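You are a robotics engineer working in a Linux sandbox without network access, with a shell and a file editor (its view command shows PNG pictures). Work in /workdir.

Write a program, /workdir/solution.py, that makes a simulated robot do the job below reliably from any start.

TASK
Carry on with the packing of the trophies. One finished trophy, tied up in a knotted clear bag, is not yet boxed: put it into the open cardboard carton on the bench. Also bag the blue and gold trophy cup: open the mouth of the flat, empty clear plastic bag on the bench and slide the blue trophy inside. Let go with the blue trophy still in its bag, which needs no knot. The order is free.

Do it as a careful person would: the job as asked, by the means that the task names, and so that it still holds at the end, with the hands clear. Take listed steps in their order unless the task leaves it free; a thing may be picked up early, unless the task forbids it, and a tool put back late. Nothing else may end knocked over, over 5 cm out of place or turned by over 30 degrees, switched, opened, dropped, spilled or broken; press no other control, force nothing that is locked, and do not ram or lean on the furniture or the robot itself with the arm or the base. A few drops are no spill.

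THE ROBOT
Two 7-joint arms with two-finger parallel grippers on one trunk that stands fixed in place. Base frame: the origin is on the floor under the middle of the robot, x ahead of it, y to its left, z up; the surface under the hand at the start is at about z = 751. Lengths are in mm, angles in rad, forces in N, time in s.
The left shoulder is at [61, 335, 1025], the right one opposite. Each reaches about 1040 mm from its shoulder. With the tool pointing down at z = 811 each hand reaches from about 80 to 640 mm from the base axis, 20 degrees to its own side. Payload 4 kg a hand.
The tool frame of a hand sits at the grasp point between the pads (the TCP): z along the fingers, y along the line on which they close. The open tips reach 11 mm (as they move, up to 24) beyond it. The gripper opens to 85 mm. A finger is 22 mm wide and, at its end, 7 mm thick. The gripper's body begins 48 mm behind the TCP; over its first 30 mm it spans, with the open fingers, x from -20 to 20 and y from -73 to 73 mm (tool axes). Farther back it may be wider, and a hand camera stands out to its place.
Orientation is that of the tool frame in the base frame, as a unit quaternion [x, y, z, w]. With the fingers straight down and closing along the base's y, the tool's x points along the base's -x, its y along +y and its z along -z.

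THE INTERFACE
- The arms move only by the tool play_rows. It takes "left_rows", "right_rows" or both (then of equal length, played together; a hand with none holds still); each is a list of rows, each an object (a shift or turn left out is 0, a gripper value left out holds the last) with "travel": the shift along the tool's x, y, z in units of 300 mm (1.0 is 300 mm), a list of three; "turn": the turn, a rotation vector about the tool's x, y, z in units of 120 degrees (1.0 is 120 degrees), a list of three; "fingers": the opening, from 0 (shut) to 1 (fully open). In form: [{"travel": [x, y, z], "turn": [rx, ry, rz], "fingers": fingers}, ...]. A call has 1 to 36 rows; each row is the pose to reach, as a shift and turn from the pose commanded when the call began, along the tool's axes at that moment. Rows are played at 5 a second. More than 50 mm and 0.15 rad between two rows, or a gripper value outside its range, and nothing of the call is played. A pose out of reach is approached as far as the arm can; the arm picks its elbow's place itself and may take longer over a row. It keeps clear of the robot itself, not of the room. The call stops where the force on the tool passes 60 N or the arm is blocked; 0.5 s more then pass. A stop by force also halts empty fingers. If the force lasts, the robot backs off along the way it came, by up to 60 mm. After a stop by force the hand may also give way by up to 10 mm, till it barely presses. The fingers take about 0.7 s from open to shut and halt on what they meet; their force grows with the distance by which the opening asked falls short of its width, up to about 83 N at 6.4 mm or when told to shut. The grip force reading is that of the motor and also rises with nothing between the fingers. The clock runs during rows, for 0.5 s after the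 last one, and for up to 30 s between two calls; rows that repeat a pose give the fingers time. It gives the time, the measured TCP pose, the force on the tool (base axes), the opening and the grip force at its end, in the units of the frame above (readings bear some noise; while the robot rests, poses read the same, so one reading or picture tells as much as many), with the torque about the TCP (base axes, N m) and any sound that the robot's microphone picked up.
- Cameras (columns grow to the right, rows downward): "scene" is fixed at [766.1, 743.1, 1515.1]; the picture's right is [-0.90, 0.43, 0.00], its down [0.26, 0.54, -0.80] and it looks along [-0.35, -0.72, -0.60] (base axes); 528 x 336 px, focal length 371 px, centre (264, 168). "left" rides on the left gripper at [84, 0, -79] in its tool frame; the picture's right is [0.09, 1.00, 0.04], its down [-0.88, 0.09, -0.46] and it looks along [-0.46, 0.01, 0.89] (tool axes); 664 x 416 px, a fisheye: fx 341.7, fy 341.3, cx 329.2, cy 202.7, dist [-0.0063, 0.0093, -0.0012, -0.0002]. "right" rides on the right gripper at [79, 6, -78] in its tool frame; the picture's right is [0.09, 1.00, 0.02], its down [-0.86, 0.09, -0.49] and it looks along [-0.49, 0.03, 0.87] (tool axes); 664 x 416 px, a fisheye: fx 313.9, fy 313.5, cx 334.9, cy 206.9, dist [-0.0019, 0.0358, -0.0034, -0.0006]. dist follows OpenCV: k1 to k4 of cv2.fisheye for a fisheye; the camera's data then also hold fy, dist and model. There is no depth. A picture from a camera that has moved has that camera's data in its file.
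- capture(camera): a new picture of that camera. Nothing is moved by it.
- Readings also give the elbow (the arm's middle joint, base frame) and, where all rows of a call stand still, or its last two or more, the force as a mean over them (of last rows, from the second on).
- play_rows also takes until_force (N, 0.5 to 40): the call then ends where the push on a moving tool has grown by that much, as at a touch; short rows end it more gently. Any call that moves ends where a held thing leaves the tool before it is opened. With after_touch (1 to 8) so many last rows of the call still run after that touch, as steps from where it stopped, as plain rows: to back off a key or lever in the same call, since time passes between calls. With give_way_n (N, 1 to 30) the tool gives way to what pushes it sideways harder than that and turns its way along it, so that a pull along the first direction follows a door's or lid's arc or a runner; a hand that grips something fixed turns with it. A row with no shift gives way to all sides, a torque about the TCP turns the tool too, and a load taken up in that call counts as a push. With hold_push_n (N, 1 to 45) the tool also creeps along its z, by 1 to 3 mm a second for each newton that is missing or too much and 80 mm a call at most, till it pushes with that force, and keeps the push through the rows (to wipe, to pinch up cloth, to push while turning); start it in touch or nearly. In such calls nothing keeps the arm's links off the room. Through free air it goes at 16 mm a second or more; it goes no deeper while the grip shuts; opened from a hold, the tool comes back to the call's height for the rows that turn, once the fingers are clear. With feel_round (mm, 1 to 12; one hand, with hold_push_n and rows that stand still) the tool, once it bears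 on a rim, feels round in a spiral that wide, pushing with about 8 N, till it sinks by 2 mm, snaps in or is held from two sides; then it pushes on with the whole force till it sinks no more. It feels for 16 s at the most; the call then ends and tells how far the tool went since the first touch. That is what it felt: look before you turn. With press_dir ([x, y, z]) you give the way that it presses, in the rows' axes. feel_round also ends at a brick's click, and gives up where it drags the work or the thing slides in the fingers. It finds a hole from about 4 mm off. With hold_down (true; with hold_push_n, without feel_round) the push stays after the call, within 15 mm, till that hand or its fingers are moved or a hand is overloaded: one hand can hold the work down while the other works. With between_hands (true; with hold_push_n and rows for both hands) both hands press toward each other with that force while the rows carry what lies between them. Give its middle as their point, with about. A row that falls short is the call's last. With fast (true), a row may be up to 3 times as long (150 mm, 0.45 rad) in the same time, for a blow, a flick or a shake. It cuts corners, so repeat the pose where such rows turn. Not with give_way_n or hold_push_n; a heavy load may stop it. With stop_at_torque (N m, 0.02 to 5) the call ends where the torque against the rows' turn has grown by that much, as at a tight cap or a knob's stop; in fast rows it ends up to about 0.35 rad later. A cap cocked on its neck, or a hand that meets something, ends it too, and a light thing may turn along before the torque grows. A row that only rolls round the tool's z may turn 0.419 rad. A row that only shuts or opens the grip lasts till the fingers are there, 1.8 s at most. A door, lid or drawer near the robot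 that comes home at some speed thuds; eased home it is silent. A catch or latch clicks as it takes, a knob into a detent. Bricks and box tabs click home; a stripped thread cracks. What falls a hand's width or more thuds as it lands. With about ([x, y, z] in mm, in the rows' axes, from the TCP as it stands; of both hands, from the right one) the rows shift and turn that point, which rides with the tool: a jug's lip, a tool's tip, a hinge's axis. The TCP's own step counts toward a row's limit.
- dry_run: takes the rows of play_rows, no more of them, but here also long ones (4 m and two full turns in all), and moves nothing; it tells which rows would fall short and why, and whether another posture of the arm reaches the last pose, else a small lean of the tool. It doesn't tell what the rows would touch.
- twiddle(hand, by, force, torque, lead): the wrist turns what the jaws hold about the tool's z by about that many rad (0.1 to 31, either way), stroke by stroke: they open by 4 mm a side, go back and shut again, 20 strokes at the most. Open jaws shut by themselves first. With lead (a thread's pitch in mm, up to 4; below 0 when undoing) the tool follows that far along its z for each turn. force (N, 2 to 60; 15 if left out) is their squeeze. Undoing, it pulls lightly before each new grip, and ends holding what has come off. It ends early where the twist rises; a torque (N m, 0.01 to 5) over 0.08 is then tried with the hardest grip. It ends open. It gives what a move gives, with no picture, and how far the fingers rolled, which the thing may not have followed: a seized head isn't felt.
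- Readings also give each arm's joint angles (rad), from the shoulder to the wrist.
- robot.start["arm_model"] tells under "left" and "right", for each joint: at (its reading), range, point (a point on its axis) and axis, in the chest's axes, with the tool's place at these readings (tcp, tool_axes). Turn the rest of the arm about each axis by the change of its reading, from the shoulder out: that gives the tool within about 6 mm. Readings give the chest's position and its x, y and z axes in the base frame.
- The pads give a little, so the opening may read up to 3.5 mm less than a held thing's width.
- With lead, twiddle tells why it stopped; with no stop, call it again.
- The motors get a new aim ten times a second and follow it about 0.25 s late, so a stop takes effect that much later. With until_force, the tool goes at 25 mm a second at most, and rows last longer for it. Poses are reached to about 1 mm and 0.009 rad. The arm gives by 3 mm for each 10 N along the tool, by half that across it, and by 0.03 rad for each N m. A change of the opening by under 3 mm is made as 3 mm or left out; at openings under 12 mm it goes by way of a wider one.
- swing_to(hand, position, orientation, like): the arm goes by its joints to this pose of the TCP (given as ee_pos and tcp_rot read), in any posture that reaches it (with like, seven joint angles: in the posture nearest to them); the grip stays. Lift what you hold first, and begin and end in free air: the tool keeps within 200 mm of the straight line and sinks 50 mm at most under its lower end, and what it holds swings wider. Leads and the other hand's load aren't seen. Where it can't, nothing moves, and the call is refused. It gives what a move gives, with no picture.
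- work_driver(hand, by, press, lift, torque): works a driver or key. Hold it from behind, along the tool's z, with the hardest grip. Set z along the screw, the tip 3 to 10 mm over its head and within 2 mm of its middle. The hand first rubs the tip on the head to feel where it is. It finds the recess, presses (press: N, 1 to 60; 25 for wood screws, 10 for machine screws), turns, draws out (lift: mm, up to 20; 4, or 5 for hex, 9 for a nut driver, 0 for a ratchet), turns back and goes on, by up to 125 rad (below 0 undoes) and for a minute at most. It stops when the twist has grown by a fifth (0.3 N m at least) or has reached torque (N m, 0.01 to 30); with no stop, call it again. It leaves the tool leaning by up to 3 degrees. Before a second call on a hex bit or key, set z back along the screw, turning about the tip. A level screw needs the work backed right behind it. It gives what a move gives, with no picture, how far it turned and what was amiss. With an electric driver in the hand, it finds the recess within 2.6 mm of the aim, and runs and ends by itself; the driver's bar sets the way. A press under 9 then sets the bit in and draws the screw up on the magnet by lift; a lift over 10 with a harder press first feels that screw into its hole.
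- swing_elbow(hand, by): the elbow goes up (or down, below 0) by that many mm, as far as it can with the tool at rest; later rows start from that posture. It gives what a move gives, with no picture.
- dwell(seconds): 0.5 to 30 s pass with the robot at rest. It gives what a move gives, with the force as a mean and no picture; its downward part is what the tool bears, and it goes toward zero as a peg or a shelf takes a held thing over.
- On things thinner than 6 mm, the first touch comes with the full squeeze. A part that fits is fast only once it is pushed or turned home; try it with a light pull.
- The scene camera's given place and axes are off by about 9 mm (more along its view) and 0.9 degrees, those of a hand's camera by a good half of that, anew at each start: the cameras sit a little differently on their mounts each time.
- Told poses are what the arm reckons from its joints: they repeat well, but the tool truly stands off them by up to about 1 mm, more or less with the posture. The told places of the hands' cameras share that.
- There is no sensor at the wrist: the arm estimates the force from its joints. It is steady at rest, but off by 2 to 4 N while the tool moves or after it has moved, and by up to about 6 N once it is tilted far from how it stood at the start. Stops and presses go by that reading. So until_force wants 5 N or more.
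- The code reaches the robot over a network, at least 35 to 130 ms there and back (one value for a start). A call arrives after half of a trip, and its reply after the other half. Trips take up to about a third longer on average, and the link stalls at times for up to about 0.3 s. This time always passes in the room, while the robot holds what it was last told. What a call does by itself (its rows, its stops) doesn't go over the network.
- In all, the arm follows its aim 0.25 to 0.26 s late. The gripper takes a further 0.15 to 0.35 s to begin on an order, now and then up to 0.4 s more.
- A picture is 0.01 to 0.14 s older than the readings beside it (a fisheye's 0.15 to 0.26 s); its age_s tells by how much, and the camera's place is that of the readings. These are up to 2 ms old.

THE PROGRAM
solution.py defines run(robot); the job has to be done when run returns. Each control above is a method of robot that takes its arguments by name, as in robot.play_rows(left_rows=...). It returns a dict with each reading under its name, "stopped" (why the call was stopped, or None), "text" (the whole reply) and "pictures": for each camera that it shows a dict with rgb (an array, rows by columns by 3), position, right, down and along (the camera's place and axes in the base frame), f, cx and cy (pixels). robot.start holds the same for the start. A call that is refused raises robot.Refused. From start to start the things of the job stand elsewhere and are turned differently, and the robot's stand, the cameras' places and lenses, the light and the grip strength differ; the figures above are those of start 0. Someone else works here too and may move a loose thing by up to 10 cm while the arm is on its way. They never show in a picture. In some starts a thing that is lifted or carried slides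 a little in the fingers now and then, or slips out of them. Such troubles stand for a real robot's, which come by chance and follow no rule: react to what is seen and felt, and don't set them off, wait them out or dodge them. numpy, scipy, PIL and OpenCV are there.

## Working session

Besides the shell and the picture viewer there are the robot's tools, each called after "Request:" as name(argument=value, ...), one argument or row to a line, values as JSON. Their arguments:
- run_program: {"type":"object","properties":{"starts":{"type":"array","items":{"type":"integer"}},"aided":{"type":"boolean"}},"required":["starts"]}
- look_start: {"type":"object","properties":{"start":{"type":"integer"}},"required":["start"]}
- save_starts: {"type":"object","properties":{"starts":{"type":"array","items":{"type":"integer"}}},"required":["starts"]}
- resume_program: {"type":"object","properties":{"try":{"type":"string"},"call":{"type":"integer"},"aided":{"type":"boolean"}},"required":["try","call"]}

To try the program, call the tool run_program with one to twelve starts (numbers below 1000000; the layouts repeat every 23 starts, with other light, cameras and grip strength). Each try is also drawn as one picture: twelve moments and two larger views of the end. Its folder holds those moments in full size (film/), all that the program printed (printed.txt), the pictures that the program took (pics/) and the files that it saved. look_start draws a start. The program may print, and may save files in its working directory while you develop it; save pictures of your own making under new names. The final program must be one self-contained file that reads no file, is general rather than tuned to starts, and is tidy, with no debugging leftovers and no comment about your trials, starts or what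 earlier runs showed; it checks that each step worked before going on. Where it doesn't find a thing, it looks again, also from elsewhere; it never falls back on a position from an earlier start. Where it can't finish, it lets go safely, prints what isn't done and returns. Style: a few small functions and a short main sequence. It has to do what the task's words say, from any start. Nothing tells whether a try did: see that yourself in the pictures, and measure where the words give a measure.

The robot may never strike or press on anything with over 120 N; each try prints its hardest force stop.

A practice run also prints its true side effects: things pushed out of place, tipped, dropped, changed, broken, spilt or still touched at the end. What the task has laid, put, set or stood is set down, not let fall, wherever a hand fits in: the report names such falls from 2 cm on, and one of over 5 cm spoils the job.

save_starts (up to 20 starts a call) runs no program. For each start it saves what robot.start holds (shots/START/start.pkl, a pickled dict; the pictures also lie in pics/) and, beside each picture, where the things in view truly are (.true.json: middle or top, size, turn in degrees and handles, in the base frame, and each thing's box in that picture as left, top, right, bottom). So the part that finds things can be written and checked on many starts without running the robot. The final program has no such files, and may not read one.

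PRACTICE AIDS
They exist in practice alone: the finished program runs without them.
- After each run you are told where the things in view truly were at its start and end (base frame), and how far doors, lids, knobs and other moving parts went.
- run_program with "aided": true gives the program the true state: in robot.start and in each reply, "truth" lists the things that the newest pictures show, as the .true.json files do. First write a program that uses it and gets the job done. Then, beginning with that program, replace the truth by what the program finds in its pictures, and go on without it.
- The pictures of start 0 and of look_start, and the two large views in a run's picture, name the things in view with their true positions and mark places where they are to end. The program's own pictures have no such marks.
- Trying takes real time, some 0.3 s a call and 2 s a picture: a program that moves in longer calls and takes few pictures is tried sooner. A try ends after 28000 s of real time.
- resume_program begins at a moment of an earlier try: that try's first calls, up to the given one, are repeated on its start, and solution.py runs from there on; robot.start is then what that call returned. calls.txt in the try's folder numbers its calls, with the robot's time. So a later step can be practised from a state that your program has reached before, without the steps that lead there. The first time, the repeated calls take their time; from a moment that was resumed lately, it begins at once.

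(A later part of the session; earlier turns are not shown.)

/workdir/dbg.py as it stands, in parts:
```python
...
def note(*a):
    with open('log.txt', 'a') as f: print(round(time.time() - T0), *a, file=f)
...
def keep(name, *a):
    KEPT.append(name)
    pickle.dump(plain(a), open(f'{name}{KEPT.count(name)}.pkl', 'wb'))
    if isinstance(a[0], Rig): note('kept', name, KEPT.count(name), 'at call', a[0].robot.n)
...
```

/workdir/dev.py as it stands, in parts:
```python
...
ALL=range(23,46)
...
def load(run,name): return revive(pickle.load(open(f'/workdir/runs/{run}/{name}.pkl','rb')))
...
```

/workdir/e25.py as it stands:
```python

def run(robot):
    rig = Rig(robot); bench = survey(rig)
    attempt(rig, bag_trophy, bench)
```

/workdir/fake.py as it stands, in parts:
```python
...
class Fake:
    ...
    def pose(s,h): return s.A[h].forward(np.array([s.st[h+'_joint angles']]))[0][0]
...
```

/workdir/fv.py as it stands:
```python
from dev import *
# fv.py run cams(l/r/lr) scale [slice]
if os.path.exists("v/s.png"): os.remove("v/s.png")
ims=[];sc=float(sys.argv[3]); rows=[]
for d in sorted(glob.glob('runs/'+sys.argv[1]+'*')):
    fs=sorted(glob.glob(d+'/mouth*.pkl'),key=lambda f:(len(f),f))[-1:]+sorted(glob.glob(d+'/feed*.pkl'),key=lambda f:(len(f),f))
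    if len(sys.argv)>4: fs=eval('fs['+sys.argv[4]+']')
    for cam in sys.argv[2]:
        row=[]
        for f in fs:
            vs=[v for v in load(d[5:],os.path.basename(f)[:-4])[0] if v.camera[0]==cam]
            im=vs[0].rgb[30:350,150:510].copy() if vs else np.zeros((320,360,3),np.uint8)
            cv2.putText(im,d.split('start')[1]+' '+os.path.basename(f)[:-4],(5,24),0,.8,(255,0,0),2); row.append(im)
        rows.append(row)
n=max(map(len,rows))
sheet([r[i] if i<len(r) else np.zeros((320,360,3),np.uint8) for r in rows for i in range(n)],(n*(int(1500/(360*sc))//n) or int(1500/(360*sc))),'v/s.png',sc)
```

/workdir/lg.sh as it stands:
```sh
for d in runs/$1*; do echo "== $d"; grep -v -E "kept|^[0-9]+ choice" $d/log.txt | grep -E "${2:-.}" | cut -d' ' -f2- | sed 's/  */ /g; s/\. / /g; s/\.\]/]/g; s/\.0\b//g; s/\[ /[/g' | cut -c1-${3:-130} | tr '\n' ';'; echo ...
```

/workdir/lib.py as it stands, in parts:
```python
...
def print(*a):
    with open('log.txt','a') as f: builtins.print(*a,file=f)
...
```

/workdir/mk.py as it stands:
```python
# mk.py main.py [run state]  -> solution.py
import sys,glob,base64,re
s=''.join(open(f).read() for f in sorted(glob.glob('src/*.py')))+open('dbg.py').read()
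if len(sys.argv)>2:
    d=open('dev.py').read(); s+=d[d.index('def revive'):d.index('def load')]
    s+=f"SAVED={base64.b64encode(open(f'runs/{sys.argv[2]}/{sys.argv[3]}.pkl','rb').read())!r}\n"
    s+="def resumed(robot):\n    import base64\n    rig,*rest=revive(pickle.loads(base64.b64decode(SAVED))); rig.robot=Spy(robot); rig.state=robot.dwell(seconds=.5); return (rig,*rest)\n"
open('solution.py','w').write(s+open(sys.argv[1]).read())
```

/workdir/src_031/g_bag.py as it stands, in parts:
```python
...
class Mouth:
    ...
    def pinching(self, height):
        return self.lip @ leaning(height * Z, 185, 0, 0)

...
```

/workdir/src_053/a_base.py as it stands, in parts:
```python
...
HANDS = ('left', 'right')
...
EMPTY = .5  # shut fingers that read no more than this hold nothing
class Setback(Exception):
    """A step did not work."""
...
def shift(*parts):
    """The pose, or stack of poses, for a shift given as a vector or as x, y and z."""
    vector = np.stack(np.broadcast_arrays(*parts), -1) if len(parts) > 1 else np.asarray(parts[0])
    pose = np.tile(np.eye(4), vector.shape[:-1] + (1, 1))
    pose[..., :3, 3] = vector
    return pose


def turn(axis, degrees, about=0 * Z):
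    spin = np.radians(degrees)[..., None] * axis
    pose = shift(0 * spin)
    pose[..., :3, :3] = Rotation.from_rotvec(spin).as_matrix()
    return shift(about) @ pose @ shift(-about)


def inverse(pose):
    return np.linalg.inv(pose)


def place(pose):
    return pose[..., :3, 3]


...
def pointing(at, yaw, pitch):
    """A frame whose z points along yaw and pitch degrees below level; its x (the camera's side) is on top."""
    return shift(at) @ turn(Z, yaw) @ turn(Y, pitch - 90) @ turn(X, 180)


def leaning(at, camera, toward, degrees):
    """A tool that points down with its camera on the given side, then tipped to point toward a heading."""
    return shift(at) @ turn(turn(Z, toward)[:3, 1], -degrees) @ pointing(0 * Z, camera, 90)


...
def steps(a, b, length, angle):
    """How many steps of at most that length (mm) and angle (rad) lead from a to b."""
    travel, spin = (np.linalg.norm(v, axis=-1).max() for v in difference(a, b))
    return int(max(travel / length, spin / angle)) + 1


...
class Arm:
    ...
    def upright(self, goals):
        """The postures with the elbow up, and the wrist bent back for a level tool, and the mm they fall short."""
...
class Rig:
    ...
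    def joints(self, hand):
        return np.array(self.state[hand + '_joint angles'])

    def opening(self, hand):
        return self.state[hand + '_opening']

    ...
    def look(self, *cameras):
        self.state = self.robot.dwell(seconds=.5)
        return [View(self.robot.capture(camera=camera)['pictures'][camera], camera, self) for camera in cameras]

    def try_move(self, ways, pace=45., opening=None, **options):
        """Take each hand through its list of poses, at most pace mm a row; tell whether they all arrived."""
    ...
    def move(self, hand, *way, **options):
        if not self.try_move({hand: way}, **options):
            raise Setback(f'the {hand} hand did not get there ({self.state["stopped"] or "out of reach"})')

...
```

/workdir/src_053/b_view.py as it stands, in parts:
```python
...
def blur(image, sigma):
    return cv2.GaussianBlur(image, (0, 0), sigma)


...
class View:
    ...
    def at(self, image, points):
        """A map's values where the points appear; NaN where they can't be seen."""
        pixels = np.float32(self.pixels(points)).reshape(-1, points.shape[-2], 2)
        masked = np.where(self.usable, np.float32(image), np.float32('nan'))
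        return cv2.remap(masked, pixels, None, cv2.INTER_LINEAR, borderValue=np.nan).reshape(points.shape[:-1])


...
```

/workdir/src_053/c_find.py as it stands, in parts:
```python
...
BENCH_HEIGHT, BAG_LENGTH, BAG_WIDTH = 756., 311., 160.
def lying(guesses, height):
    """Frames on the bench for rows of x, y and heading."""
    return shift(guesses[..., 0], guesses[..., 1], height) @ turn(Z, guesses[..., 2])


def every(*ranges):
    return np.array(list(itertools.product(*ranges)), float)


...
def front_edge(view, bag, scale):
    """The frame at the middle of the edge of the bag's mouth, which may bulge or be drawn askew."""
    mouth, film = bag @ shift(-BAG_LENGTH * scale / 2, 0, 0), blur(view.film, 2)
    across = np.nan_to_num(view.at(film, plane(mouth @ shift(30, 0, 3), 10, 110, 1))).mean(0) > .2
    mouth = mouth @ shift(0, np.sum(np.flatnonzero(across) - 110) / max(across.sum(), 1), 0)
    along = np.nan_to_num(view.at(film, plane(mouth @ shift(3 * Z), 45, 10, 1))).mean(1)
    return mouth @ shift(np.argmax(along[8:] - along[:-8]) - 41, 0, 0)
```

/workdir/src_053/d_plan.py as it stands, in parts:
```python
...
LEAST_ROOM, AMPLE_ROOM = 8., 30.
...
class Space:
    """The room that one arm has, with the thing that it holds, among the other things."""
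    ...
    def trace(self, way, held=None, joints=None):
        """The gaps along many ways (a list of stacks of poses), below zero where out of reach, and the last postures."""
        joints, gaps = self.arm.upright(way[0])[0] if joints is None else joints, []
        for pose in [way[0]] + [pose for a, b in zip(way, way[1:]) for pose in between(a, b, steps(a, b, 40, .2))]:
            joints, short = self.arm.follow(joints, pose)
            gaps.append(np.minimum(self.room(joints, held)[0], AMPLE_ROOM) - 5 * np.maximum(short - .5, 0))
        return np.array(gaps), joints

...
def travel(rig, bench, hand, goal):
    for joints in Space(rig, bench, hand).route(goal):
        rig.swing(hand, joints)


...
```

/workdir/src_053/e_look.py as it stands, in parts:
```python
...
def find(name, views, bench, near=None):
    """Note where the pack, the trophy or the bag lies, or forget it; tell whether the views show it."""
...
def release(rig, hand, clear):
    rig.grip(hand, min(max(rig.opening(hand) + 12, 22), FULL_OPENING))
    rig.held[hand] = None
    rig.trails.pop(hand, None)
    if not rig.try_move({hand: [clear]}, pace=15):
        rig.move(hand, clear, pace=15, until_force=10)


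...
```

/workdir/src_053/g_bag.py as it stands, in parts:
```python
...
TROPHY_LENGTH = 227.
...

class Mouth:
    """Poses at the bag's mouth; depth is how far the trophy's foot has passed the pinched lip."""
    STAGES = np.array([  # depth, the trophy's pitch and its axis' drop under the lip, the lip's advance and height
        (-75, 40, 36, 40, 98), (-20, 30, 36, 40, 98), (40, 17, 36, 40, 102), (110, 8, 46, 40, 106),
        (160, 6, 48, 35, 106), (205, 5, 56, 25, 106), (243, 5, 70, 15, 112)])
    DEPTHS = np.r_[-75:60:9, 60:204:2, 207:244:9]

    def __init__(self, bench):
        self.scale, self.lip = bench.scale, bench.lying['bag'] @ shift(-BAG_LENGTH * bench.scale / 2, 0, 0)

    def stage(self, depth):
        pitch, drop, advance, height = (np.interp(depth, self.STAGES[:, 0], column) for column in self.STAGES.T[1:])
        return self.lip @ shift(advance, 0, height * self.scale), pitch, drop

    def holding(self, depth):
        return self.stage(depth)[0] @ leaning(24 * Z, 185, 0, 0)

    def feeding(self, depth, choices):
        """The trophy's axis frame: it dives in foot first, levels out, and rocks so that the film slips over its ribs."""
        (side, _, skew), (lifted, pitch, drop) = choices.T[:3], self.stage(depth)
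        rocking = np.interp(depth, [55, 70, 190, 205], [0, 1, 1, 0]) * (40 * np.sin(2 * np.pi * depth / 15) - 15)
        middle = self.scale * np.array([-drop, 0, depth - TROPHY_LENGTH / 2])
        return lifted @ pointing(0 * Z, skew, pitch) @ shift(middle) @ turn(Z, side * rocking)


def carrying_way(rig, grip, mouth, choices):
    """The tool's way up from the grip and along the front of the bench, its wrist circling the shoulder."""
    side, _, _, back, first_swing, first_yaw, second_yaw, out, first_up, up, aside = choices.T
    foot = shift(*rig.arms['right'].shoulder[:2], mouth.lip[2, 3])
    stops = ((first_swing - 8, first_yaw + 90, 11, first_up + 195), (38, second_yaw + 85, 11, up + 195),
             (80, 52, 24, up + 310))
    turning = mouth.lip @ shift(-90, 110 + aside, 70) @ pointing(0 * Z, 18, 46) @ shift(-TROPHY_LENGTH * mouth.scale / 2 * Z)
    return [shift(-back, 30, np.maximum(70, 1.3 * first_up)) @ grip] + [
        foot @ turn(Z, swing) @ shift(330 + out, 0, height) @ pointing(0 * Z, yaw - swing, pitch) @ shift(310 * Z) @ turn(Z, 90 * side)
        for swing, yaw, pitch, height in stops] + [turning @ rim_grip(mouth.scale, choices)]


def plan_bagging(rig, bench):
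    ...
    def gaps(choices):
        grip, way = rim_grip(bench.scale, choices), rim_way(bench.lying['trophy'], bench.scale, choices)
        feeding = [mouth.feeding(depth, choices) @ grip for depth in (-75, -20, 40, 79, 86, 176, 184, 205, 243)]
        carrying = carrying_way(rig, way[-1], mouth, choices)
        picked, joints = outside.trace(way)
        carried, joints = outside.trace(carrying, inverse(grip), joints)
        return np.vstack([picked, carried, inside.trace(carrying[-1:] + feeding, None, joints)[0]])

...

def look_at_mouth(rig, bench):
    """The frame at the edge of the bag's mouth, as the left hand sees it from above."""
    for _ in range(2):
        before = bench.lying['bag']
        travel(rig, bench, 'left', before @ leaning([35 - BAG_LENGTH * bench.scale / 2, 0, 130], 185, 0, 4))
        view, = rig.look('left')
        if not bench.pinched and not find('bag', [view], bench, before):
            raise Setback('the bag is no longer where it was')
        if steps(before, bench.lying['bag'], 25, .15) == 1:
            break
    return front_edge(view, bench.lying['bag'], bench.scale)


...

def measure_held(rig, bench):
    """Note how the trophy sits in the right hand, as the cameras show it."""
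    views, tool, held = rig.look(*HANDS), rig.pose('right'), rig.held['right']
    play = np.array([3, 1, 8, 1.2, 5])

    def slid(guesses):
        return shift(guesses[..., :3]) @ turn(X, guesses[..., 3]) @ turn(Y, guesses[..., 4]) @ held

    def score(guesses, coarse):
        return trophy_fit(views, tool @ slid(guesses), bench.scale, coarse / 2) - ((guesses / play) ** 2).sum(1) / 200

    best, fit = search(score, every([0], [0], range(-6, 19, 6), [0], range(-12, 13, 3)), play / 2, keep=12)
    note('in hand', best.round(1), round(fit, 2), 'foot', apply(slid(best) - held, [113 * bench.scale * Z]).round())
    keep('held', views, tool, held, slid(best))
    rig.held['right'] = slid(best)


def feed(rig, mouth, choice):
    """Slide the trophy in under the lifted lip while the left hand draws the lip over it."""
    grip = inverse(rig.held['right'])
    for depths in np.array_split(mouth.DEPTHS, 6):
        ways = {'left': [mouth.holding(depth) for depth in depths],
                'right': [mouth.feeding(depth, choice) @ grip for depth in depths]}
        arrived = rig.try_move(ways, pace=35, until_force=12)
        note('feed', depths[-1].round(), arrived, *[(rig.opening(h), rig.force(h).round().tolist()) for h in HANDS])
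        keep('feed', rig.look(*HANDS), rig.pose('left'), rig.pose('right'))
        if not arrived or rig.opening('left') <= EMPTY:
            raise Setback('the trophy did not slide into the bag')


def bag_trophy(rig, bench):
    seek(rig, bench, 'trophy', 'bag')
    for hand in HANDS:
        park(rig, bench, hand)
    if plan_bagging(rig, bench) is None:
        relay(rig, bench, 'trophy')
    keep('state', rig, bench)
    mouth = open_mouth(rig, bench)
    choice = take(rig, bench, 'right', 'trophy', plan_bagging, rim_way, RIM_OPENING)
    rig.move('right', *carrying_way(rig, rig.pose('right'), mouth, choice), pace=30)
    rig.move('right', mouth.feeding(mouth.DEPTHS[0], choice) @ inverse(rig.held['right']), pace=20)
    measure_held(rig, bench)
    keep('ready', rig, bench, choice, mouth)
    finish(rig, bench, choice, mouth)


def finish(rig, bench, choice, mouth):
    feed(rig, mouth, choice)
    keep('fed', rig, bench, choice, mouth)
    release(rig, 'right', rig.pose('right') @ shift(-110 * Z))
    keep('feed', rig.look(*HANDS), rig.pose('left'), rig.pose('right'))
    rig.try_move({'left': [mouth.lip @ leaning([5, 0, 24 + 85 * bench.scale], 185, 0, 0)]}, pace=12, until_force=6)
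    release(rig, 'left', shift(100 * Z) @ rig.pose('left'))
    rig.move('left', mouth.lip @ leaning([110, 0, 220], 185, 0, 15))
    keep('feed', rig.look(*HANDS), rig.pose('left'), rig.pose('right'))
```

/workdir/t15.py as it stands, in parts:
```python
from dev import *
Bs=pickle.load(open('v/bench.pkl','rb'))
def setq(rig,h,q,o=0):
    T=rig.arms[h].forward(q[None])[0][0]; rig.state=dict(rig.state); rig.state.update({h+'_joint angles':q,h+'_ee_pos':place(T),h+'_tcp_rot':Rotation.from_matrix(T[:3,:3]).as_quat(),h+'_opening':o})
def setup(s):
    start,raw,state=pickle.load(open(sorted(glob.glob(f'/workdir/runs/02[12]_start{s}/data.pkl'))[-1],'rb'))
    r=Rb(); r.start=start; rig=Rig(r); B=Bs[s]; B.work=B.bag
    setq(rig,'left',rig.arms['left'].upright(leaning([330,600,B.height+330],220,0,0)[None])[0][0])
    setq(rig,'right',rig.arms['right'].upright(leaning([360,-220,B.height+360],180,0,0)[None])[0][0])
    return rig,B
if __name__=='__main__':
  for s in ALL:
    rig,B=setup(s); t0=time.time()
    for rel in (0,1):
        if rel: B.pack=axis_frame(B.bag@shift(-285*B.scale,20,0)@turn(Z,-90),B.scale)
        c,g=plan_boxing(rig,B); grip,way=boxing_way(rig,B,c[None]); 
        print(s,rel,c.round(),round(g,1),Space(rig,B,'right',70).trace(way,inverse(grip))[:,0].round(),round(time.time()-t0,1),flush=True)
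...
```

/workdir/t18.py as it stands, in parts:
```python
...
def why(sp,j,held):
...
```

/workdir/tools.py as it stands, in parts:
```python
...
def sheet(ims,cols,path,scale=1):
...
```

```bash
cd /workdir && python - <<'E'
p='src/g_bag.py'; s=open(p).read()
a=s.index("class Mouth"); b=s.index("def carrying_way")
s=s[:a]+'''class Mouth:
    """Poses at the bag's mouth; depth is how far the trophy's foot has passed the lifted lip."""
    STAGES = np.array([  # depth, the trophy's pitch and its axis' drop under the lip, the lip's advance and height
        (-75, 40, 36, 30, 98), (-20, 30, 36, 30, 98), (40, 17, 38, 30, 100), (110, 8, 50, 30, 104),
        (160, 6, 53, 25, 104), (205, 5, 56, 15, 104), (243, 5, 66, 5, 110)])
    DEPTHS = np.linspace(*STAGES[[0, -1], 0], 36)

    def __init__(self, bench):
        self.scale, self.lip = bench.scale, bench.lying['bag'] @ shift(-BAG_LENGTH * bench.scale / 2, 0, 0)
        self.handover = self.lip @ shift(20, -20, 80 * self.scale)

    def taking(self):
        """The left hand's way to a grip on both faces of the lip, beside the right hand's fingertips."""
        grip = shift(8, 25, -17) @ turn(X, -48) @ leaning(0 * Z, 90, 0, 25) @ shift(-20 * Z)
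        return [self.handover @ pose for pose in (leaning([-10, 150, 90], 90, 0, 0), shift(-45, 5, 5) @ grip, grip)]

    def stage(self, depth):
        pitch, drop, advance, height = (np.interp(depth, self.STAGES[:, 0], column) for column in self.STAGES.T[1:])
        return self.lip @ shift(advance, 0, height * self.scale), pitch, drop

    def holding(self, depth):
        return self.stage(depth)[0] @ leaning(24 * Z, 90, 0, 0)

    def feeding(self, depth, choices):
        """The trophy's axis frame: it dives in under the lifted lip, foot first, and levels out."""
        skew, (lifted, pitch, drop) = choices.T[2], self.stage(depth)
        middle = self.scale * np.array([-drop, 0, depth - TROPHY_LENGTH / 2])
        return lifted @ pointing(0 * Z, skew, pitch) @ shift(middle)


'''+s[b:]
s=s.replace("for depth in (-75, -20, 40, 79, 86, 176, 184, 205, 243)]","for depth in mouth.DEPTHS[::5]]")
s=s.replace("pace=35, until_force=12","pace=20, until_force=9")
a=s.index("def look_at_mouth"); b=s.index("def measure_held")
s=s[:a]+'''def pinching(spot, lean):
    """The right hand's pose with its fingertips at a spot of the bag."""
    return spot @ leaning(0 * Z, 180, 0, lean) @ shift(-24 * Z)


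def pinch_lean(rig, bench):
    """The least lean with which the right hand reaches the bag's mouth and keeps clear of the carton."""
    mouth, space = Mouth(bench), Space(rig, bench, 'right', 30)
    for lean in range(0, 25, 4):
        way = [pinching(spot, lean)[None] for spot in (mouth.lip @ shift(5, -30 * bench.scale, 8), mouth.handover)]
        if space.trace(way)[0].min() > 2.5 * LEAST_ROOM:
            return lean
    raise Setback('the right hand cannot reach the mouth of the bag')


def look_at_mouth(rig, bench):
    """The frame at the edge of the bag's mouth, as the right hand sees it from above."""
    for _ in range(2):
        before = bench.lying['bag']
        travel(rig, bench, 'right', pinching(Mouth(bench).lip @ shift(15, 0, 105), max(pinch_lean(rig, bench), 12)))
        view, = rig.look('right')
        if not bench.pinched and not find('bag', [view], bench, before):
            raise Setback('the bag is no longer where it was')
        if steps(before, bench.lying['bag'], 25, .15) == 1:
            break
    keep('edge', [view], bench)
    return front_edge(view, bench.lying['bag'], bench.scale)


def pinch(rig, bench, spot, spread):
    """Press the right fingertips on the film and draw them together; tell whether they caught it."""
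    lean = pinch_lean(rig, bench)
    tool = pinching(spot @ shift((3 + lean / 5) * Z), lean)
    rig.move('right', shift(23 * Z) @ tool, pace=30, opening=spread)
    rig.move('right', tool)
    bench.pinched = True
    rig.grip('right', spread, 4, hold_push_n=8)
    rig.grip('right', 0, 3, hold_push_n=8)
    rig.trails['right'] = [shift(5 * Z) @ tool]
    o = rig.opening('right')  # DEBUG
    rig.try_move({'right': [shift(28 * Z) @ tool]}, pace=12)
    note('pinch', spread, lean, place(inverse(Mouth(bench).lip) @ spot)[:2].round(), o, rig.opening('right'))
    return rig.opening('right') > EMPTY and rig.try_move({'right': [pinching(Mouth(bench).handover, lean)]}, pace=12)


def gapes(rig, hand):
    """Whether a hand holds film and the right hand's camera sees the bag's other sheet hang below it."""
    view, = rig.look('right')
    keep('mouth', [view], rig.pose('left'), rig.pose('right'))
    below = place(rig.pose(hand) @ shift(24 * Z)) + every([-10], [-5, 5, 15], range(-70, -20, 10))
    share = np.mean(view.at(blur(view.film, 2), below) > .17)
    note('gapes', hand, round(share, 2), rig.opening(hand))
    return rig.opening(hand) > EMPTY and share > .9


def hand_over(rig, bench, mouth):
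    """Pass the lip to the left hand, which holds it flat, as a pleat would narrow the mouth."""
    aside, before, grip = mouth.taking()
    travel(rig, bench, 'left', aside)
    rig.move('left', before, pace=30, opening=45)
    keep('feed', rig.look(*HANDS), rig.pose('left'), rig.pose('right'))
    rig.move('left', grip, pace=12)
    keep('feed', rig.look(*HANDS), rig.pose('left'), rig.pose('right'))
    if rig.grip('left', 0) <= EMPTY:
        raise Setback('the left hand missed the lip of the bag')
    rig.trails['left'] = [shift(-90 * bench.scale * Z) @ mouth.holding(0)]
    release(rig, 'right', shift(-15, -15, 35) @ rig.pose('right'))
    rig.move('right', pinching(mouth.lip @ shift(-70, -35, 135), 25), opening=60)
    rig.move('left', mouth.holding(mouth.DEPTHS[0]), pace=15)
    if not gapes(rig, 'left'):
        note('NOT GAPING')


def open_mouth(rig, bench):
    """Pinch up the edge of the upper sheet and lift it; narrow pinches come first, as they leave the lower sheet."""
    for inset, spread in (4, 26), (4, 28), (4, 30), (4, 32), (4, 36), (4, 42), (4, 28), (4, 34):
        spot = look_at_mouth(rig, bench) @ shift(inset, -27 * bench.scale, 0)
        if pinch(rig, bench, spot, spread) and gapes(rig, 'right'):
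            keep('state', rig, bench)
            hand_over(rig, bench, Mouth(bench))
            return Mouth(bench)
        if rig.opening('right') > EMPTY:
            rig.try_move({'right': rig.trails['right'][:1]}, pace=15)
        release(rig, 'right', shift(30 * Z) @ rig.pose('right'))
    raise Setback('the mouth of the bag did not open')


'''+s[b:]
s=s.replace("""    keep('state', rig, bench)
    mouth = open_mouth""","""    mouth = open_mouth""")
s=s.replace("85 * bench.scale], 185, 0, 0)","85 * bench.scale], 90, 0, 0)").replace("leaning([110, 0, 220], 185, 0, 15)","leaning([110, 0, 220], 90, 0, 15)")
open(p,'w').write(s)
E
cat > t31.py <<'E'
from t15 import *
s=open('t18.py').read(); exec(s[s.index('OB='):s.index('LOG=')])
for s in ALL:
    rig,B=setup(s); B.lying=dict(bag=B.bag,trophy=B.trophy); m=Mouth(B); k=B.scale
    try: l=pinch_lean(rig,B)
    except Setback: print(s,'no lean'); continue
    R=Space(rig,B,'right',30); g0,_=R.trace([pinching(m.lip@shift(15,0,105),max(l,12))[None]]); _,q=R.trace([pinching(m.handover,l)[None]]); setq(rig,'right',q[0])
    L=Space(rig,B,'left',45); g,ql=L.trace([p[None] for p in m.taking()]); setq(rig,'left',ql[0])
    P=rig.pose('right'); g2,q=Space(rig,B,'right',22).trace([p[None] for p in (P,shift(-15,-15,35)@P,pinching(m.lip@shift(-70,-35,135),25))],None,q); setq(rig,'right',q[0],60)
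    g3,q3=Space(rig,B,'left',0).trace([p[None] for p in (m.taking()[-1],m.holding(-75),m.holding(243))],None,ql)
    print(s,l,*[int(x.min()) for x in (g0,g,g2[1:],g3)],ql[0,2:].round(1),q3[0,2:].round(1),q[0,4:].round(1))
E
python t31.py
```

```text
23 0 30 18 24 20 [-1.2  2.2 -0.6 -0.4 -0.9] [ 0.4  1.4 -0.3  1.1 -1.8] [0.4 0.6 1.8]
24 0 30 18 23 24 [-0.6  2.  -1.5  0.4 -0.5] [ 0.1  1.2 -0.   1.4 -2. ] [0.3 1.  2. ]
25 0 30 18 23 24 [-0.7  2.1 -1.6  0.4 -0.3] [ 0.1  1.2 -0.1  1.4 -2. ] [0.3 1.  2.1]
26 0 30 18 24 23 [-0.8  2.  -1.4  0.3 -0.4] [ 0.1  1.2 -0.1  1.4 -1.9] [0.4 1.  1.9]
27 24 -231 4 17 -26 [-0.6  1.6 -0.8  0.6 -0.9] [ 0.1  0.8 -0.1  1.5 -1.7] [0.4 1.2 2.1]
28 0 30 0 24 23 [-1.3  2.  -1.2 -0.3 -0.4] [-1.2  1.1 -2.3 -1.6  0.5] [0.4 0.8 1.9]
29 0 30 18 23 23 [-0.9  2.1 -1.6  0.2 -0.2] [ 0.2  1.3 -0.1  1.3 -1.9] [0.3 0.9 2. ]
30 0 30 -24 24 -350 [-0.5  2.2 -2.1  0.4 -0. ] [ 0.1  1.3 -0.1  1.3 -2.1] [0.5 0.9 1.8]
31 12 30 -142 20 -287 [-0.8  2.1 -1.9  0.2 -0.1] [-1.3  1.1 -2.3 -1.6  0.5] [0.4 0.9 2.1]
32 0 30 18 23 20 [-1.2  2.2 -0.6 -0.4 -0.9] [ 0.4  1.5 -0.3  1.  -1.8] [0.4 0.7 1.8]
33 0 30 18 23 24 [-0.5  2.  -1.4  0.5 -0.5] [ 0.1  1.2 -0.   1.4 -2. ] [0.3 1.  2.1]
34 0 30 18 23 -519 [-0.6  2.3 -2.   0.4  0.2] [-1.3  1.4 -2.3 -1.5  0.4] [0.4 0.9 1.9]
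35 0 30 -112 23 20 [-1.2  2.3 -0.4 -0.6 -1. ] [ 0.5  1.7 -0.3  1.  -1.8] [0.4 0.6 1.9]
36 0 30 18 23 20 [-1.2  2.3 -0.4 -0.6 -1.2] [ 0.5  1.5 -0.3  1.  -1.9] [0.4 0.6 1.8]
37 0 30 18 23 24 [-0.4  2.3 -1.9  0.5 -0.1] [ 0.1  1.4 -0.   1.3 -2.1] [0.4 0.9 2. ]
38 0 30 -138 24 -484 [-1.2  2.  -1.3 -0.2 -0.5] [-1.2  1.  -2.3 -1.6  0.5] [0.4 0.9 1.9]
39 0 30 -44 24 -314 [-1.2  2.  -1.3 -0.2 -0.4] [-1.2  1.1 -2.3 -1.6  0.6] [0.4 0.9 2. ]
40 0 30 18 24 20 [-1.1  2.2 -0.4 -0.5 -1.2] [ 0.4  1.4 -0.3  1.1 -1.9] [0.5 0.6 1.8]
41 0 30 18 15 20 [-1.1  2.1 -0.4 -0.4 -1.2] [ 0.4  1.2 -0.3  1.2 -1.9] [0.5 0.5 1.8]
42 0 30 18 23 24 [-0.4  2.3 -1.8  0.6 -0.1] [ 0.1  1.4 -0.   1.3 -2. ] [0.4 1.  1.9]
43 0 30 -168 23 0 [-1.3  2.4 -0.5 -0.6 -1. ] [ 0.5  1.6 -0.3  1.  -1.9] [0.4 0.6 1.9]
44 0 30 18 23 24 [-0.6  2.1 -1.7  0.4 -0.3] [ 0.1  1.2 -0.   1.4 -2. ] [0.4 1.  2.1]
45 0 30 18 24 20 [-1.1  2.1 -0.6 -0.3 -0.9] [ 0.4  1.4 -0.3  1.1 -1.8] [0.4 0.6 1.8]
```

```bash
cd /workdir && python - <<'E'
p='src/g_bag.py'; s=open(p).read()
s=s.replace("(leaning([-10, 150, 90], 90, 0, 0), shift(-45, 5, 5) @ grip, grip)","(shift(-60, 50, 45) @ grip, shift(-45, 5, 5) @ grip, grip)")
s=s.replace("shift(15, 0, 105), max(pinch_lean(rig, bench), 12))","shift(-10, 0, 105), max(pinch_lean(rig, bench), 20))")
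open(p,'w').write(s)
E
sed -i 's/shift(15,0,105),max(l,12)/shift(-10,0,105),max(l,20)/; s/    L=Space(rig,B,.left.,45); /    L=Space(rig,B,"left",45); print(len(L.route(m.taking()[0])),end=" "); /' t31.py; python t31.py; python -c "
from dev import *
print(load('055_start35','state2')[0].joints('left'))"
```

```text
3 23 0 30 18 24 20 [-0.   2.2 -2.1  0.8  0.2] [ 0.5  1.4 -0.4  1.1 -1.8] [0.4 0.6 1.8]
3 24 0 30 18 23 18 [-0.1  2.1 -1.6  0.7 -0.4] [ 0.3  1.2 -0.2  1.4 -1.9] [0.3 1.  2. ]
3 25 0 30 18 23 24 [-0.1  2.1 -1.7  0.7 -0.3] [ 0.3  1.2 -0.2  1.4 -1.9] [0.3 1.  2.1]
3 26 0 30 18 24 16 [-0.1  2.  -1.6  0.7 -0.4] [ 0.4  1.2 -0.2  1.4 -1.8] [0.4 1.  1.9]
1 27 24 30 4 17 -53 [-0.   1.6 -1.2  0.9 -0.7] [ 0.4  0.8 -0.3  1.6 -1.6] [0.4 1.2 2.1]
3 28 0 30 18 24 23 [-0.   2.  -1.8  0.7 -0.2] [ 0.4  1.1 -0.3  1.4 -1.9] [0.4 0.8 1.9]
3 29 0 30 18 23 20 [-0.1  2.1 -1.7  0.7 -0.2] [ 0.4  1.3 -0.2  1.3 -1.8] [0.3 0.9 2. ]
3 30 0 30 18 24 24 [-0.   2.2 -1.9  0.6 -0.2] [ 0.3  1.3 -0.2  1.3 -2. ] [0.5 0.9 1.8]
3 31 12 30 10 20 24 [-0.   2.1 -1.8  0.7 -0.3] [ 0.4  1.2 -0.2  1.4 -1.9] [0.4 0.9 2.1]
3 32 0 30 18 23 20 [-0.   2.2 -2.1  0.8  0.3] [ 0.5  1.5 -0.3  1.  -1.8] [0.4 0.7 1.8]
3 33 0 30 18 23 17 [-0.1  2.1 -1.5  0.7 -0.4] [ 0.3  1.2 -0.2  1.4 -1.9] [0.3 1.  2.1]
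3 34 0 30 18 23 22 [-0.1  2.3 -1.9  0.7 -0. ] [ 0.3  1.5 -0.2  1.2 -1.9] [0.4 0.9 1.9]
[ 1.04  0.64  0.78  1.85 -0.53  0.63 -1.71]Traceback (most recent call last):
  File "/workdir/t31.py", line 8, in <module>
    L=Space(rig,B,"left",45); print(len(L.route(m.taking()[0])),end=" "); g,ql=L.trace([p[None] for p in m.taking()]); setq(rig,'left',ql[0])
                                        ~~~~~~~^^^^^^^^^^^^^^^
  File "/workdir/src/d_plan.py", line 113, in route
    raise Setback(f'the {self.hand} arm has no clear way')
dev.Setback: the left arm has no clear way
```

```bash
cd /workdir && sed -i 's/shift(-60, 50, 45) @ grip, shift(-45, 5, 5)/shift(-35, 65, 60) @ grip, shift(-42, 5, 5)/; s/@ leaning(24 \* Z, 90, 0, 0)/@ leaning(0 * Z, 90, 0, 10) @ shift(-24 * Z)/' src/g_bag.py; python t31.py | cut -d[ -f1 | tr '\n' '|'; python mk.py e25.py
```

```text
1 23 0 30 18 24 5 |1 24 0 30 18 23 7 |1 25 0 30 18 23 7 |1 26 0 30 18 24 7 |1 27 24 30 4 17 -41 |1 28 0 30 18 24 6 |1 29 0 30 18 23 6 |1 30 0 30 18 24 7 |3 31 12 30 10 20 7 |1 32 0 30 18 23 4 |1 33 0 30 18 23 7 |1 34 0 30 18 23 6 |Traceback (most recent call last):
  File "/workdir/t31.py", line 8, in <module>
    L=Space(rig,B,"left",45); print(len(L.route(m.taking()[0])),end=" "); g,ql=L.trace([p[None] for p in m.taking()]); setq(rig,'left',ql[0])
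                                        ~~~~~~~^^^^^^^^^^^^^^^
  File "/workdir/src/d_plan.py", line 113, in route
    raise Setback(f'the {self.hand} arm has no clear way')
dev.Setback: the left arm has no clear way
```

```bash
cd /workdir && cat > t33.py <<'E'
from t15 import *
s=open('t18.py').read(); exec(s[s.index('OB='):s.index('LOG=')])
for s in (35,43,42,27):
    rig,B=setup(s); B.lying=dict(bag=B.bag,trophy=B.trophy); m=Mouth(B); l=pinch_lean(rig,B)
    setq(rig,'right',rig.arms['right'].upright(pinching(m.handover,l)[None])[0][0])
    L=Space(rig,B,'left',45); q,e=L.arm.upright(np.array(m.taking()+[m.holding(-75),m.holding(243)]))
    for j,x in zip(q,e): print(s,j.round(1),x.round(),why(L,j[None],None))
print(L.arm.limits)
E
python t33.py
```

```text
35 [-0.2  0.6  0.   2.5 -1.9  0.9  0.3] 16.0 40:ball20/17 lim[4]
35 [ 0.   0.8  0.   2.5 -2.3  1.   0.5] 36.0 21:ball20/19 lim[4]
35 [ 0.   0.8  0.   2.4 -2.2  0.9  0.4] 0.0 18:ball17/13
35 [ 0.5  0.6 -0.   1.8  0.2  0.7 -2.3] 0.0 -56:ball21/21
35 [ 0.5  0.5 -0.   1.8  0.2  0.7 -2.3] 0.0 -55:ball29/22
43 [-0.2  0.5  0.   2.5 -1.9  0.9  0.2] 24.0 39:ball20/17 lim[4]
43 [ 0.   0.7  0.   2.5 -2.3  1.   0.5] 47.0 12:ball17/13 lim[4]
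43 [ 0.   0.7  0.   2.4 -2.3  0.9  0.4] 0.0 18:ball17/13
43 [ 0.5  0.5 -0.   1.7  0.2  0.7 -2.3] 0.0 -56:ball21/21
43 [ 0.6  0.5 -0.   1.8  0.2  0.7 -2.3] 0.0 -55:ball29/22
42 [-0.2  0.2  0.   2.3 -1.4  0.9 -0.5] 0.0 40:ball20/17
42 [ 0.   0.4  0.   2.4 -1.8  0.8 -0.1] 0.0 25:ball17/17
42 [ 0.   0.4  0.   2.3 -1.8  0.7 -0.2] 0.0 18:ball17/13
42 [ 0.6  0.4  0.   1.6  0.1  1.  -2.2] 0.0 -56:ball22/21
42 [ 0.6  0.4  0.   1.6  0.1  1.  -2.2] 0.0 -56:ball29/22
27 [-0.3  0.7  0.   1.6 -1.1  1.1 -0.7] 0.0 32:ball20/13
27 [-0.2  0.7  0.   1.7 -1.3  0.9 -0.6] 0.0 21:ball20/21
27 [-0.1  0.8  0.   1.6 -1.3  0.9 -0.6] 0.0 4:ball20/21
27 [ 0.3  0.8 -0.   1.   0.   1.2 -1.8] 0.0 -40:ball21/16
27 [ 0.3  0.7 -0.   1.1  0.   1.2 -1.8] 0.0 -50:ball22/21
[[-2.97 -2.12 -2.97  0.3  -2.97 -1.96 -2.97]
 [ 2.97  2.12  2.97  2.45  2.97  1.96  2.97]]
```

```bash
cd /workdir && sed -i 's/shift(-35, 65, 60) @ grip, shift(-42, 5, 5)/shift(-30, 65, 60) @ grip, shift(-38, 5, 5)/; s/turn(X, -48) @ leaning(0 \* Z, 90, 0, 25)/turn(X, -48) @ leaning(0 * Z, 90, 0, 16)/; s/shift(20, -20, 80/shift(24, -20, 80/; s/shift(-70, -35, 135)/shift(-80, -50, 135)/; s/before, pace=30, opening=45/before, pace=30, opening=50/' src/g_bag.py; sed -i 's/shift(-70,-35,135)/shift(-80,-50,135)/; s/,ql\[0,2:\].*/,g3.T.round() if g3.min()<0 else "",end="|")/' t31.py; python t31.py; python mk.py e25.py
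```

```text
1 23 0 30 13 24 15 |1 24 0 30 13 23 18 |1 25 0 30 13 23 18 |1 26 0 30 13 24 17 |1 27 24 30 7 20 -26 [[ 30.  30.  30.  30.   9. -27. -15.]]|1 28 0 30 13 24 17 |1 29 0 30 13 23 17 |1 30 0 30 13 24 18 |1 31 12 30 9 18 18 |1 32 0 30 13 24 15 |1 33 0 30 13 23 18 |1 34 0 30 13 23 17 |1 35 0 30 13 23 14 |1 36 0 30 13 23 15 |1 37 0 30 13 23 18 |1 38 0 30 13 24 18 |1 39 0 30 13 24 17 |1 40 0 30 13 24 15 |1 41 0 30 13 15 15 |1 42 0 30 13 23 18 |1 43 0 30 13 23 16 |1 44 0 30 13 23 18 |1 45 0 30 13 24 14 |
```

Request:
run_program(
  starts=[24,35,31],
  aided=true,
)

```text
start 24: the program ran to its end; ended at 198 s after 124 calls; force stops 0; side effects: bag was pushed out of place; stock cup lies mostly off the cloth; picture: runs/056_start24/film.png
truly, at the start (base frame, mm): knotted trophy pack middle [386.0, 374.0, 891.0], turned 9.0 degrees; packing carton middle [770.0, -505.0, 945.0], turned -13.0 degrees; trophy cup middle [406.0, -204.0, 901.0], turned 90.0 degrees; clear plastic bag middle [725.0, 93.0, 867.0]; packing carton left flap middle [566.0, -457.0, 1093.0], turned to 125.1 degrees (shut 0.0, open 125.0)
truly, at the end (base frame, mm): knotted trophy pack middle [386.0, 374.0, 891.0], turned 9.0 degrees; packing carton middle [770.0, -505.0, 945.0], turned -13.0 degrees; trophy cup middle [406.0, -204.0, 901.0], turned 90.0 degrees; clear plastic bag middle [660.0, 74.0, 872.0]; trophy cup middle [614.0, 414.0, 901.0], turned -99.0 degrees
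truly, parts that move: packing carton left flap turns from 0 (shut) to 125 (open) degrees: 125.1 at the start, 125.1 to 125.1 on the way, 125.1 at the end; packing carton rear flap turns from 0 (shut) to 110 (open) degrees: 96 at the start, 96 to 96 on the way, 96 at the end; packing carton near flap turns from 0 (shut) to 140 (open) degrees: 140.3 at the start, 140.3 to 140.3 on the way, 140.3 at the end
Setback: the mouth of the bag did not open

start 35: the program ran to its end; ended at 223 s after 141 calls; force stops 0; side effects: bag was pushed out of place; stock cup is still touched; picture: runs/056_start35/film.png
truly, at the start (base frame, mm): knotted trophy pack middle [312.0, 338.0, 764.0], turned 32.0 degrees; packing carton middle [789.0, -457.0, 810.0], turned 5.0 degrees; trophy cup middle [395.0, -156.0, 772.0], turned 97.0 degrees; clear plastic bag middle [638.0, 126.0, 743.0]
truly, at the end (base frame, mm): knotted trophy pack middle [312.0, 338.0, 764.0], turned 32.0 degrees; packing carton middle [789.0, -457.0, 810.0], turned 5.0 degrees; trophy cup middle [506.0, 110.0, 781.0], turned 3.0 degrees; clear plastic bag middle [589.0, 79.0, 774.0]; trophy cup middle [774.0, 312.0, 780.0], turned -155.0 degrees; trophy cup middle [515.0, 390.0, 772.0], turned -74.0 degrees; weighing tray middle [901.0, 109.0, 760.0], turned 6.0 degrees; shallow crate middle [765.0, 427.0, 791.0], turned 6.0 degrees; trophy cup middle [768.0, 427.0, 779.0], turned -3.0 degrees; trophy lid middle [889.0, 324.0, 784.0], turned -155.0 degrees; packing slip middle [877.0, 69.0, 1284.0], its own corners [[822.0, 132.0, 1284.0], [836.0, -4.0, 1284.0], [933.0, 6.0, 1284.0], [918.0, 142.0, 1284.0]], 100% lying open; ink pad middle [869.0, 235.0, 1291.0],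 turned 6.0 degrees; trophy base middle [920.0, -98.0, 763.0], turned -29.0 degrees
truly, parts that move: packing carton left flap turns from 0 (shut) to 125 (open) degrees: 125 at the start, 125 to 125 on the way, 125 at the end; packing carton rear flap turns from 0 (shut) to 110 (open) degrees: 96 at the start, 96 to 96 on the way, 96 at the end

start 31: the program ran to its end; ended at 166 s after 109 calls; force stops 0; side effects: stock cup lies mostly off the cloth; picture: runs/056_start31/film.png
truly, at the start (base frame, mm): knotted trophy pack middle [377.0, 340.0, 874.0], turned 19.0 degrees; packing carton middle [744.0, -274.0, 927.0], turned -174.0 degrees; trophy cup middle [420.0, -230.0, 884.0], turned 92.0 degrees; clear plastic bag middle [724.0, 78.0, 850.0]; packing carton right flap middle [563.0, -293.0, 1087.0], turned to 104.0 degrees (shut 0.0, open 110.0); packing carton near flap middle [721.0, -57.0, 1065.0], turned to 140.0 degrees (shut 0.0, open 140.0)
truly, at the end (base frame, mm): knotted trophy pack middle [377.0, 340.0, 874.0], turned 19.0 degrees; packing carton middle [744.0, -274.0, 927.0], turned -174.0 degrees; trophy cup middle [420.0, -230.0, 884.0], turned 92.0 degrees; clear plastic bag middle [724.0, 77.0, 849.0]; packing carton near flap middle [721.0, -57.0, 1065.0], turned to 140.0 degrees (shut 0.0, open 140.0); trophy cup middle [736.0, -203.0, 891.0], turned -161.0 degrees; bagged trophy middle [739.0, -202.0, 889.0]; packing carton right flap middle [563.0, -293.0, 1087.0], turned to 104.0 degrees (shut 0.0, open 110.0); trophy cup middle [603.0, 393.0, 884.0], turned -78.0 degrees; trophy lid middle [869.0, -189.0, 895.0], turned -161.0 degrees; trophy cup middle [751.0, -347.0, 891.0], turned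 -163.0 degrees; trophy cup middle [897.0, 284.0, 893.0], turned 163.0 degrees; bagged trophy middle [754.0, -346.0, 888.0]
truly, parts that move: packing carton right flap turns from 0 (shut) to 110 (open) degrees: 104 at the start, 104 to 104 on the way, 104 at the end; packing carton near flap turns from 0 (shut) to 140 (open) degrees: 140 at the start, 140 to 140 on the way, 140 at the end; packing carton rear flap turns from 0 (shut) to 110 (open) degrees: 96 at the start, 96 to 96 on the way, 96 at the end
Setback: the mouth of the bag did not open
```

```bash
cd /workdir && bash lg.sh 056 "pinch|gapes|held|hand|feed|SET|STOP|close"; grep "kept" runs/056*/log.txt; python fv.py 056 r .8 1:3
```

```text
== runs/056_start24
pinch 26 0 [-3 -36] 0 0;pinch 28 0 [-9 -42] 0.8 0.8;gapes right 0.67 0.8;pinch 30 0 [-20 -31] 0.5 0.5;pinch 32 0 [-15 -42] 1.5 1.5;gapes right 0.6 1.5;pinch 36 0 [-19 -35] 1.5 1.5;gapes right 0.07 1.5;pinch 42 0 [-35 -35] 0 0;pinch 28 0 [-37 -46] 0 0;pinch 34 0 [-37 -57] 1.2 1.2;gapes right 0.13 1.2;SETBACK the mouth of the bag did not open 198.1;
== runs/056_start31
pinch 26 12 [-2 -36] 0 0;pinch 28 12 [-2 -35] 0 0;pinch 30 12 [-2 -36] 0 0;pinch 32 12 [-2 -36] 0 0;pinch 36 12 [-2 -36] 0 0;pinch 42 12 [-2 -36] 0 0;pinch 28 12 [-2 -36] 0 0;pinch 34 12 [-2 -36] 0 0;SETBACK the mouth of the bag did not open 165.8;
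== runs/056_start35
pinch 26 0 [1 -26] 0 0;pinch 28 0 [-5 -22] 1.2 1.2;gapes right 0.73 1.2;pinch 30 0 [-14 -20] 1.2 1.2;gapes right 0.93 1.2;gapes left 0 1.2;close trophy 0.29 [-1 -5 -9];held 5.2 70.4;in hand [6.5 -0.1 0.1 -0.9 0.2] 0.17 foot [[7 3 0]];feed -30 True (1.2, [1, 1, 2]) (5.2, [2, 1, 0]);feed 25 True (1.2, [-1, 2, 1]) (5.2, [2, -0, 1]);feed 79 True (1.2, [-2, 2, 0]) (5.2, [1, 1, 1]);feed 134 True (1.2, [1, 2, 4]) (5.2, [-1, -1, -4]);feed 188 True (1.2, [-0, 1, 1]) (5.2, [1, 2, -0]);feed 243 True (1.2, [4, 4, 1]) (5.2, [-4, 0, -0]);STOP call 135 play_rows row 3 (left hand): the force on the tool changed by as much as w [-0.3, 1.2, 1.6] [1.9, 1.1, 0.6];
runs/056_start35/log.txt:196 kept state 1 at call 63
runs/056_start35/log.txt:429 kept ready 1 at call 105
runs/056_start35/log.txt:573 kept fed 1 at call 129
```

```bash
cd /workdir && cat > pv.py <<'E'
from dev import *
# pv.py scale cols crop(0/1) run:name:cam ...
if os.path.exists("v/s.png"): os.remove("v/s.png")
ims=[]
for a in sys.argv[4:]:
    r,names,cam=a.split(':')
    for d in sorted(glob.glob('runs/'+r+'*')):
      for n in names.split(','):
        for f in sorted(glob.glob(f'{d}/{n}.pkl'),key=lambda f:(len(f),f)):
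            x=load(d[5:],os.path.basename(f)[:-4]); vs=[y for y in x if isinstance(y,list) and isinstance(y[0],View)][0]
            for v in vs:
                if v.camera[0] in cam:
                    im=(v.rgb[30:350,150:510] if int(sys.argv[3]) else v.rgb).copy(); cv2.putText(im,d.split('start')[1]+' '+os.path.basename(f)[:-4],(5,24),0,.8,(255,0,0),2); ims.append(im)
sheet(ims,int(sys.argv[2]),'v/s.png',float(sys.argv[1]))
E
python pv.py .58 7 1 '056_start24:mouth*:r' '056_start35:mouth*,feed[12]:r' '056_start35:feed[3-9],feed10:l' '056_start35:feed[468],feed10:r'
```

```text
(no output)
```

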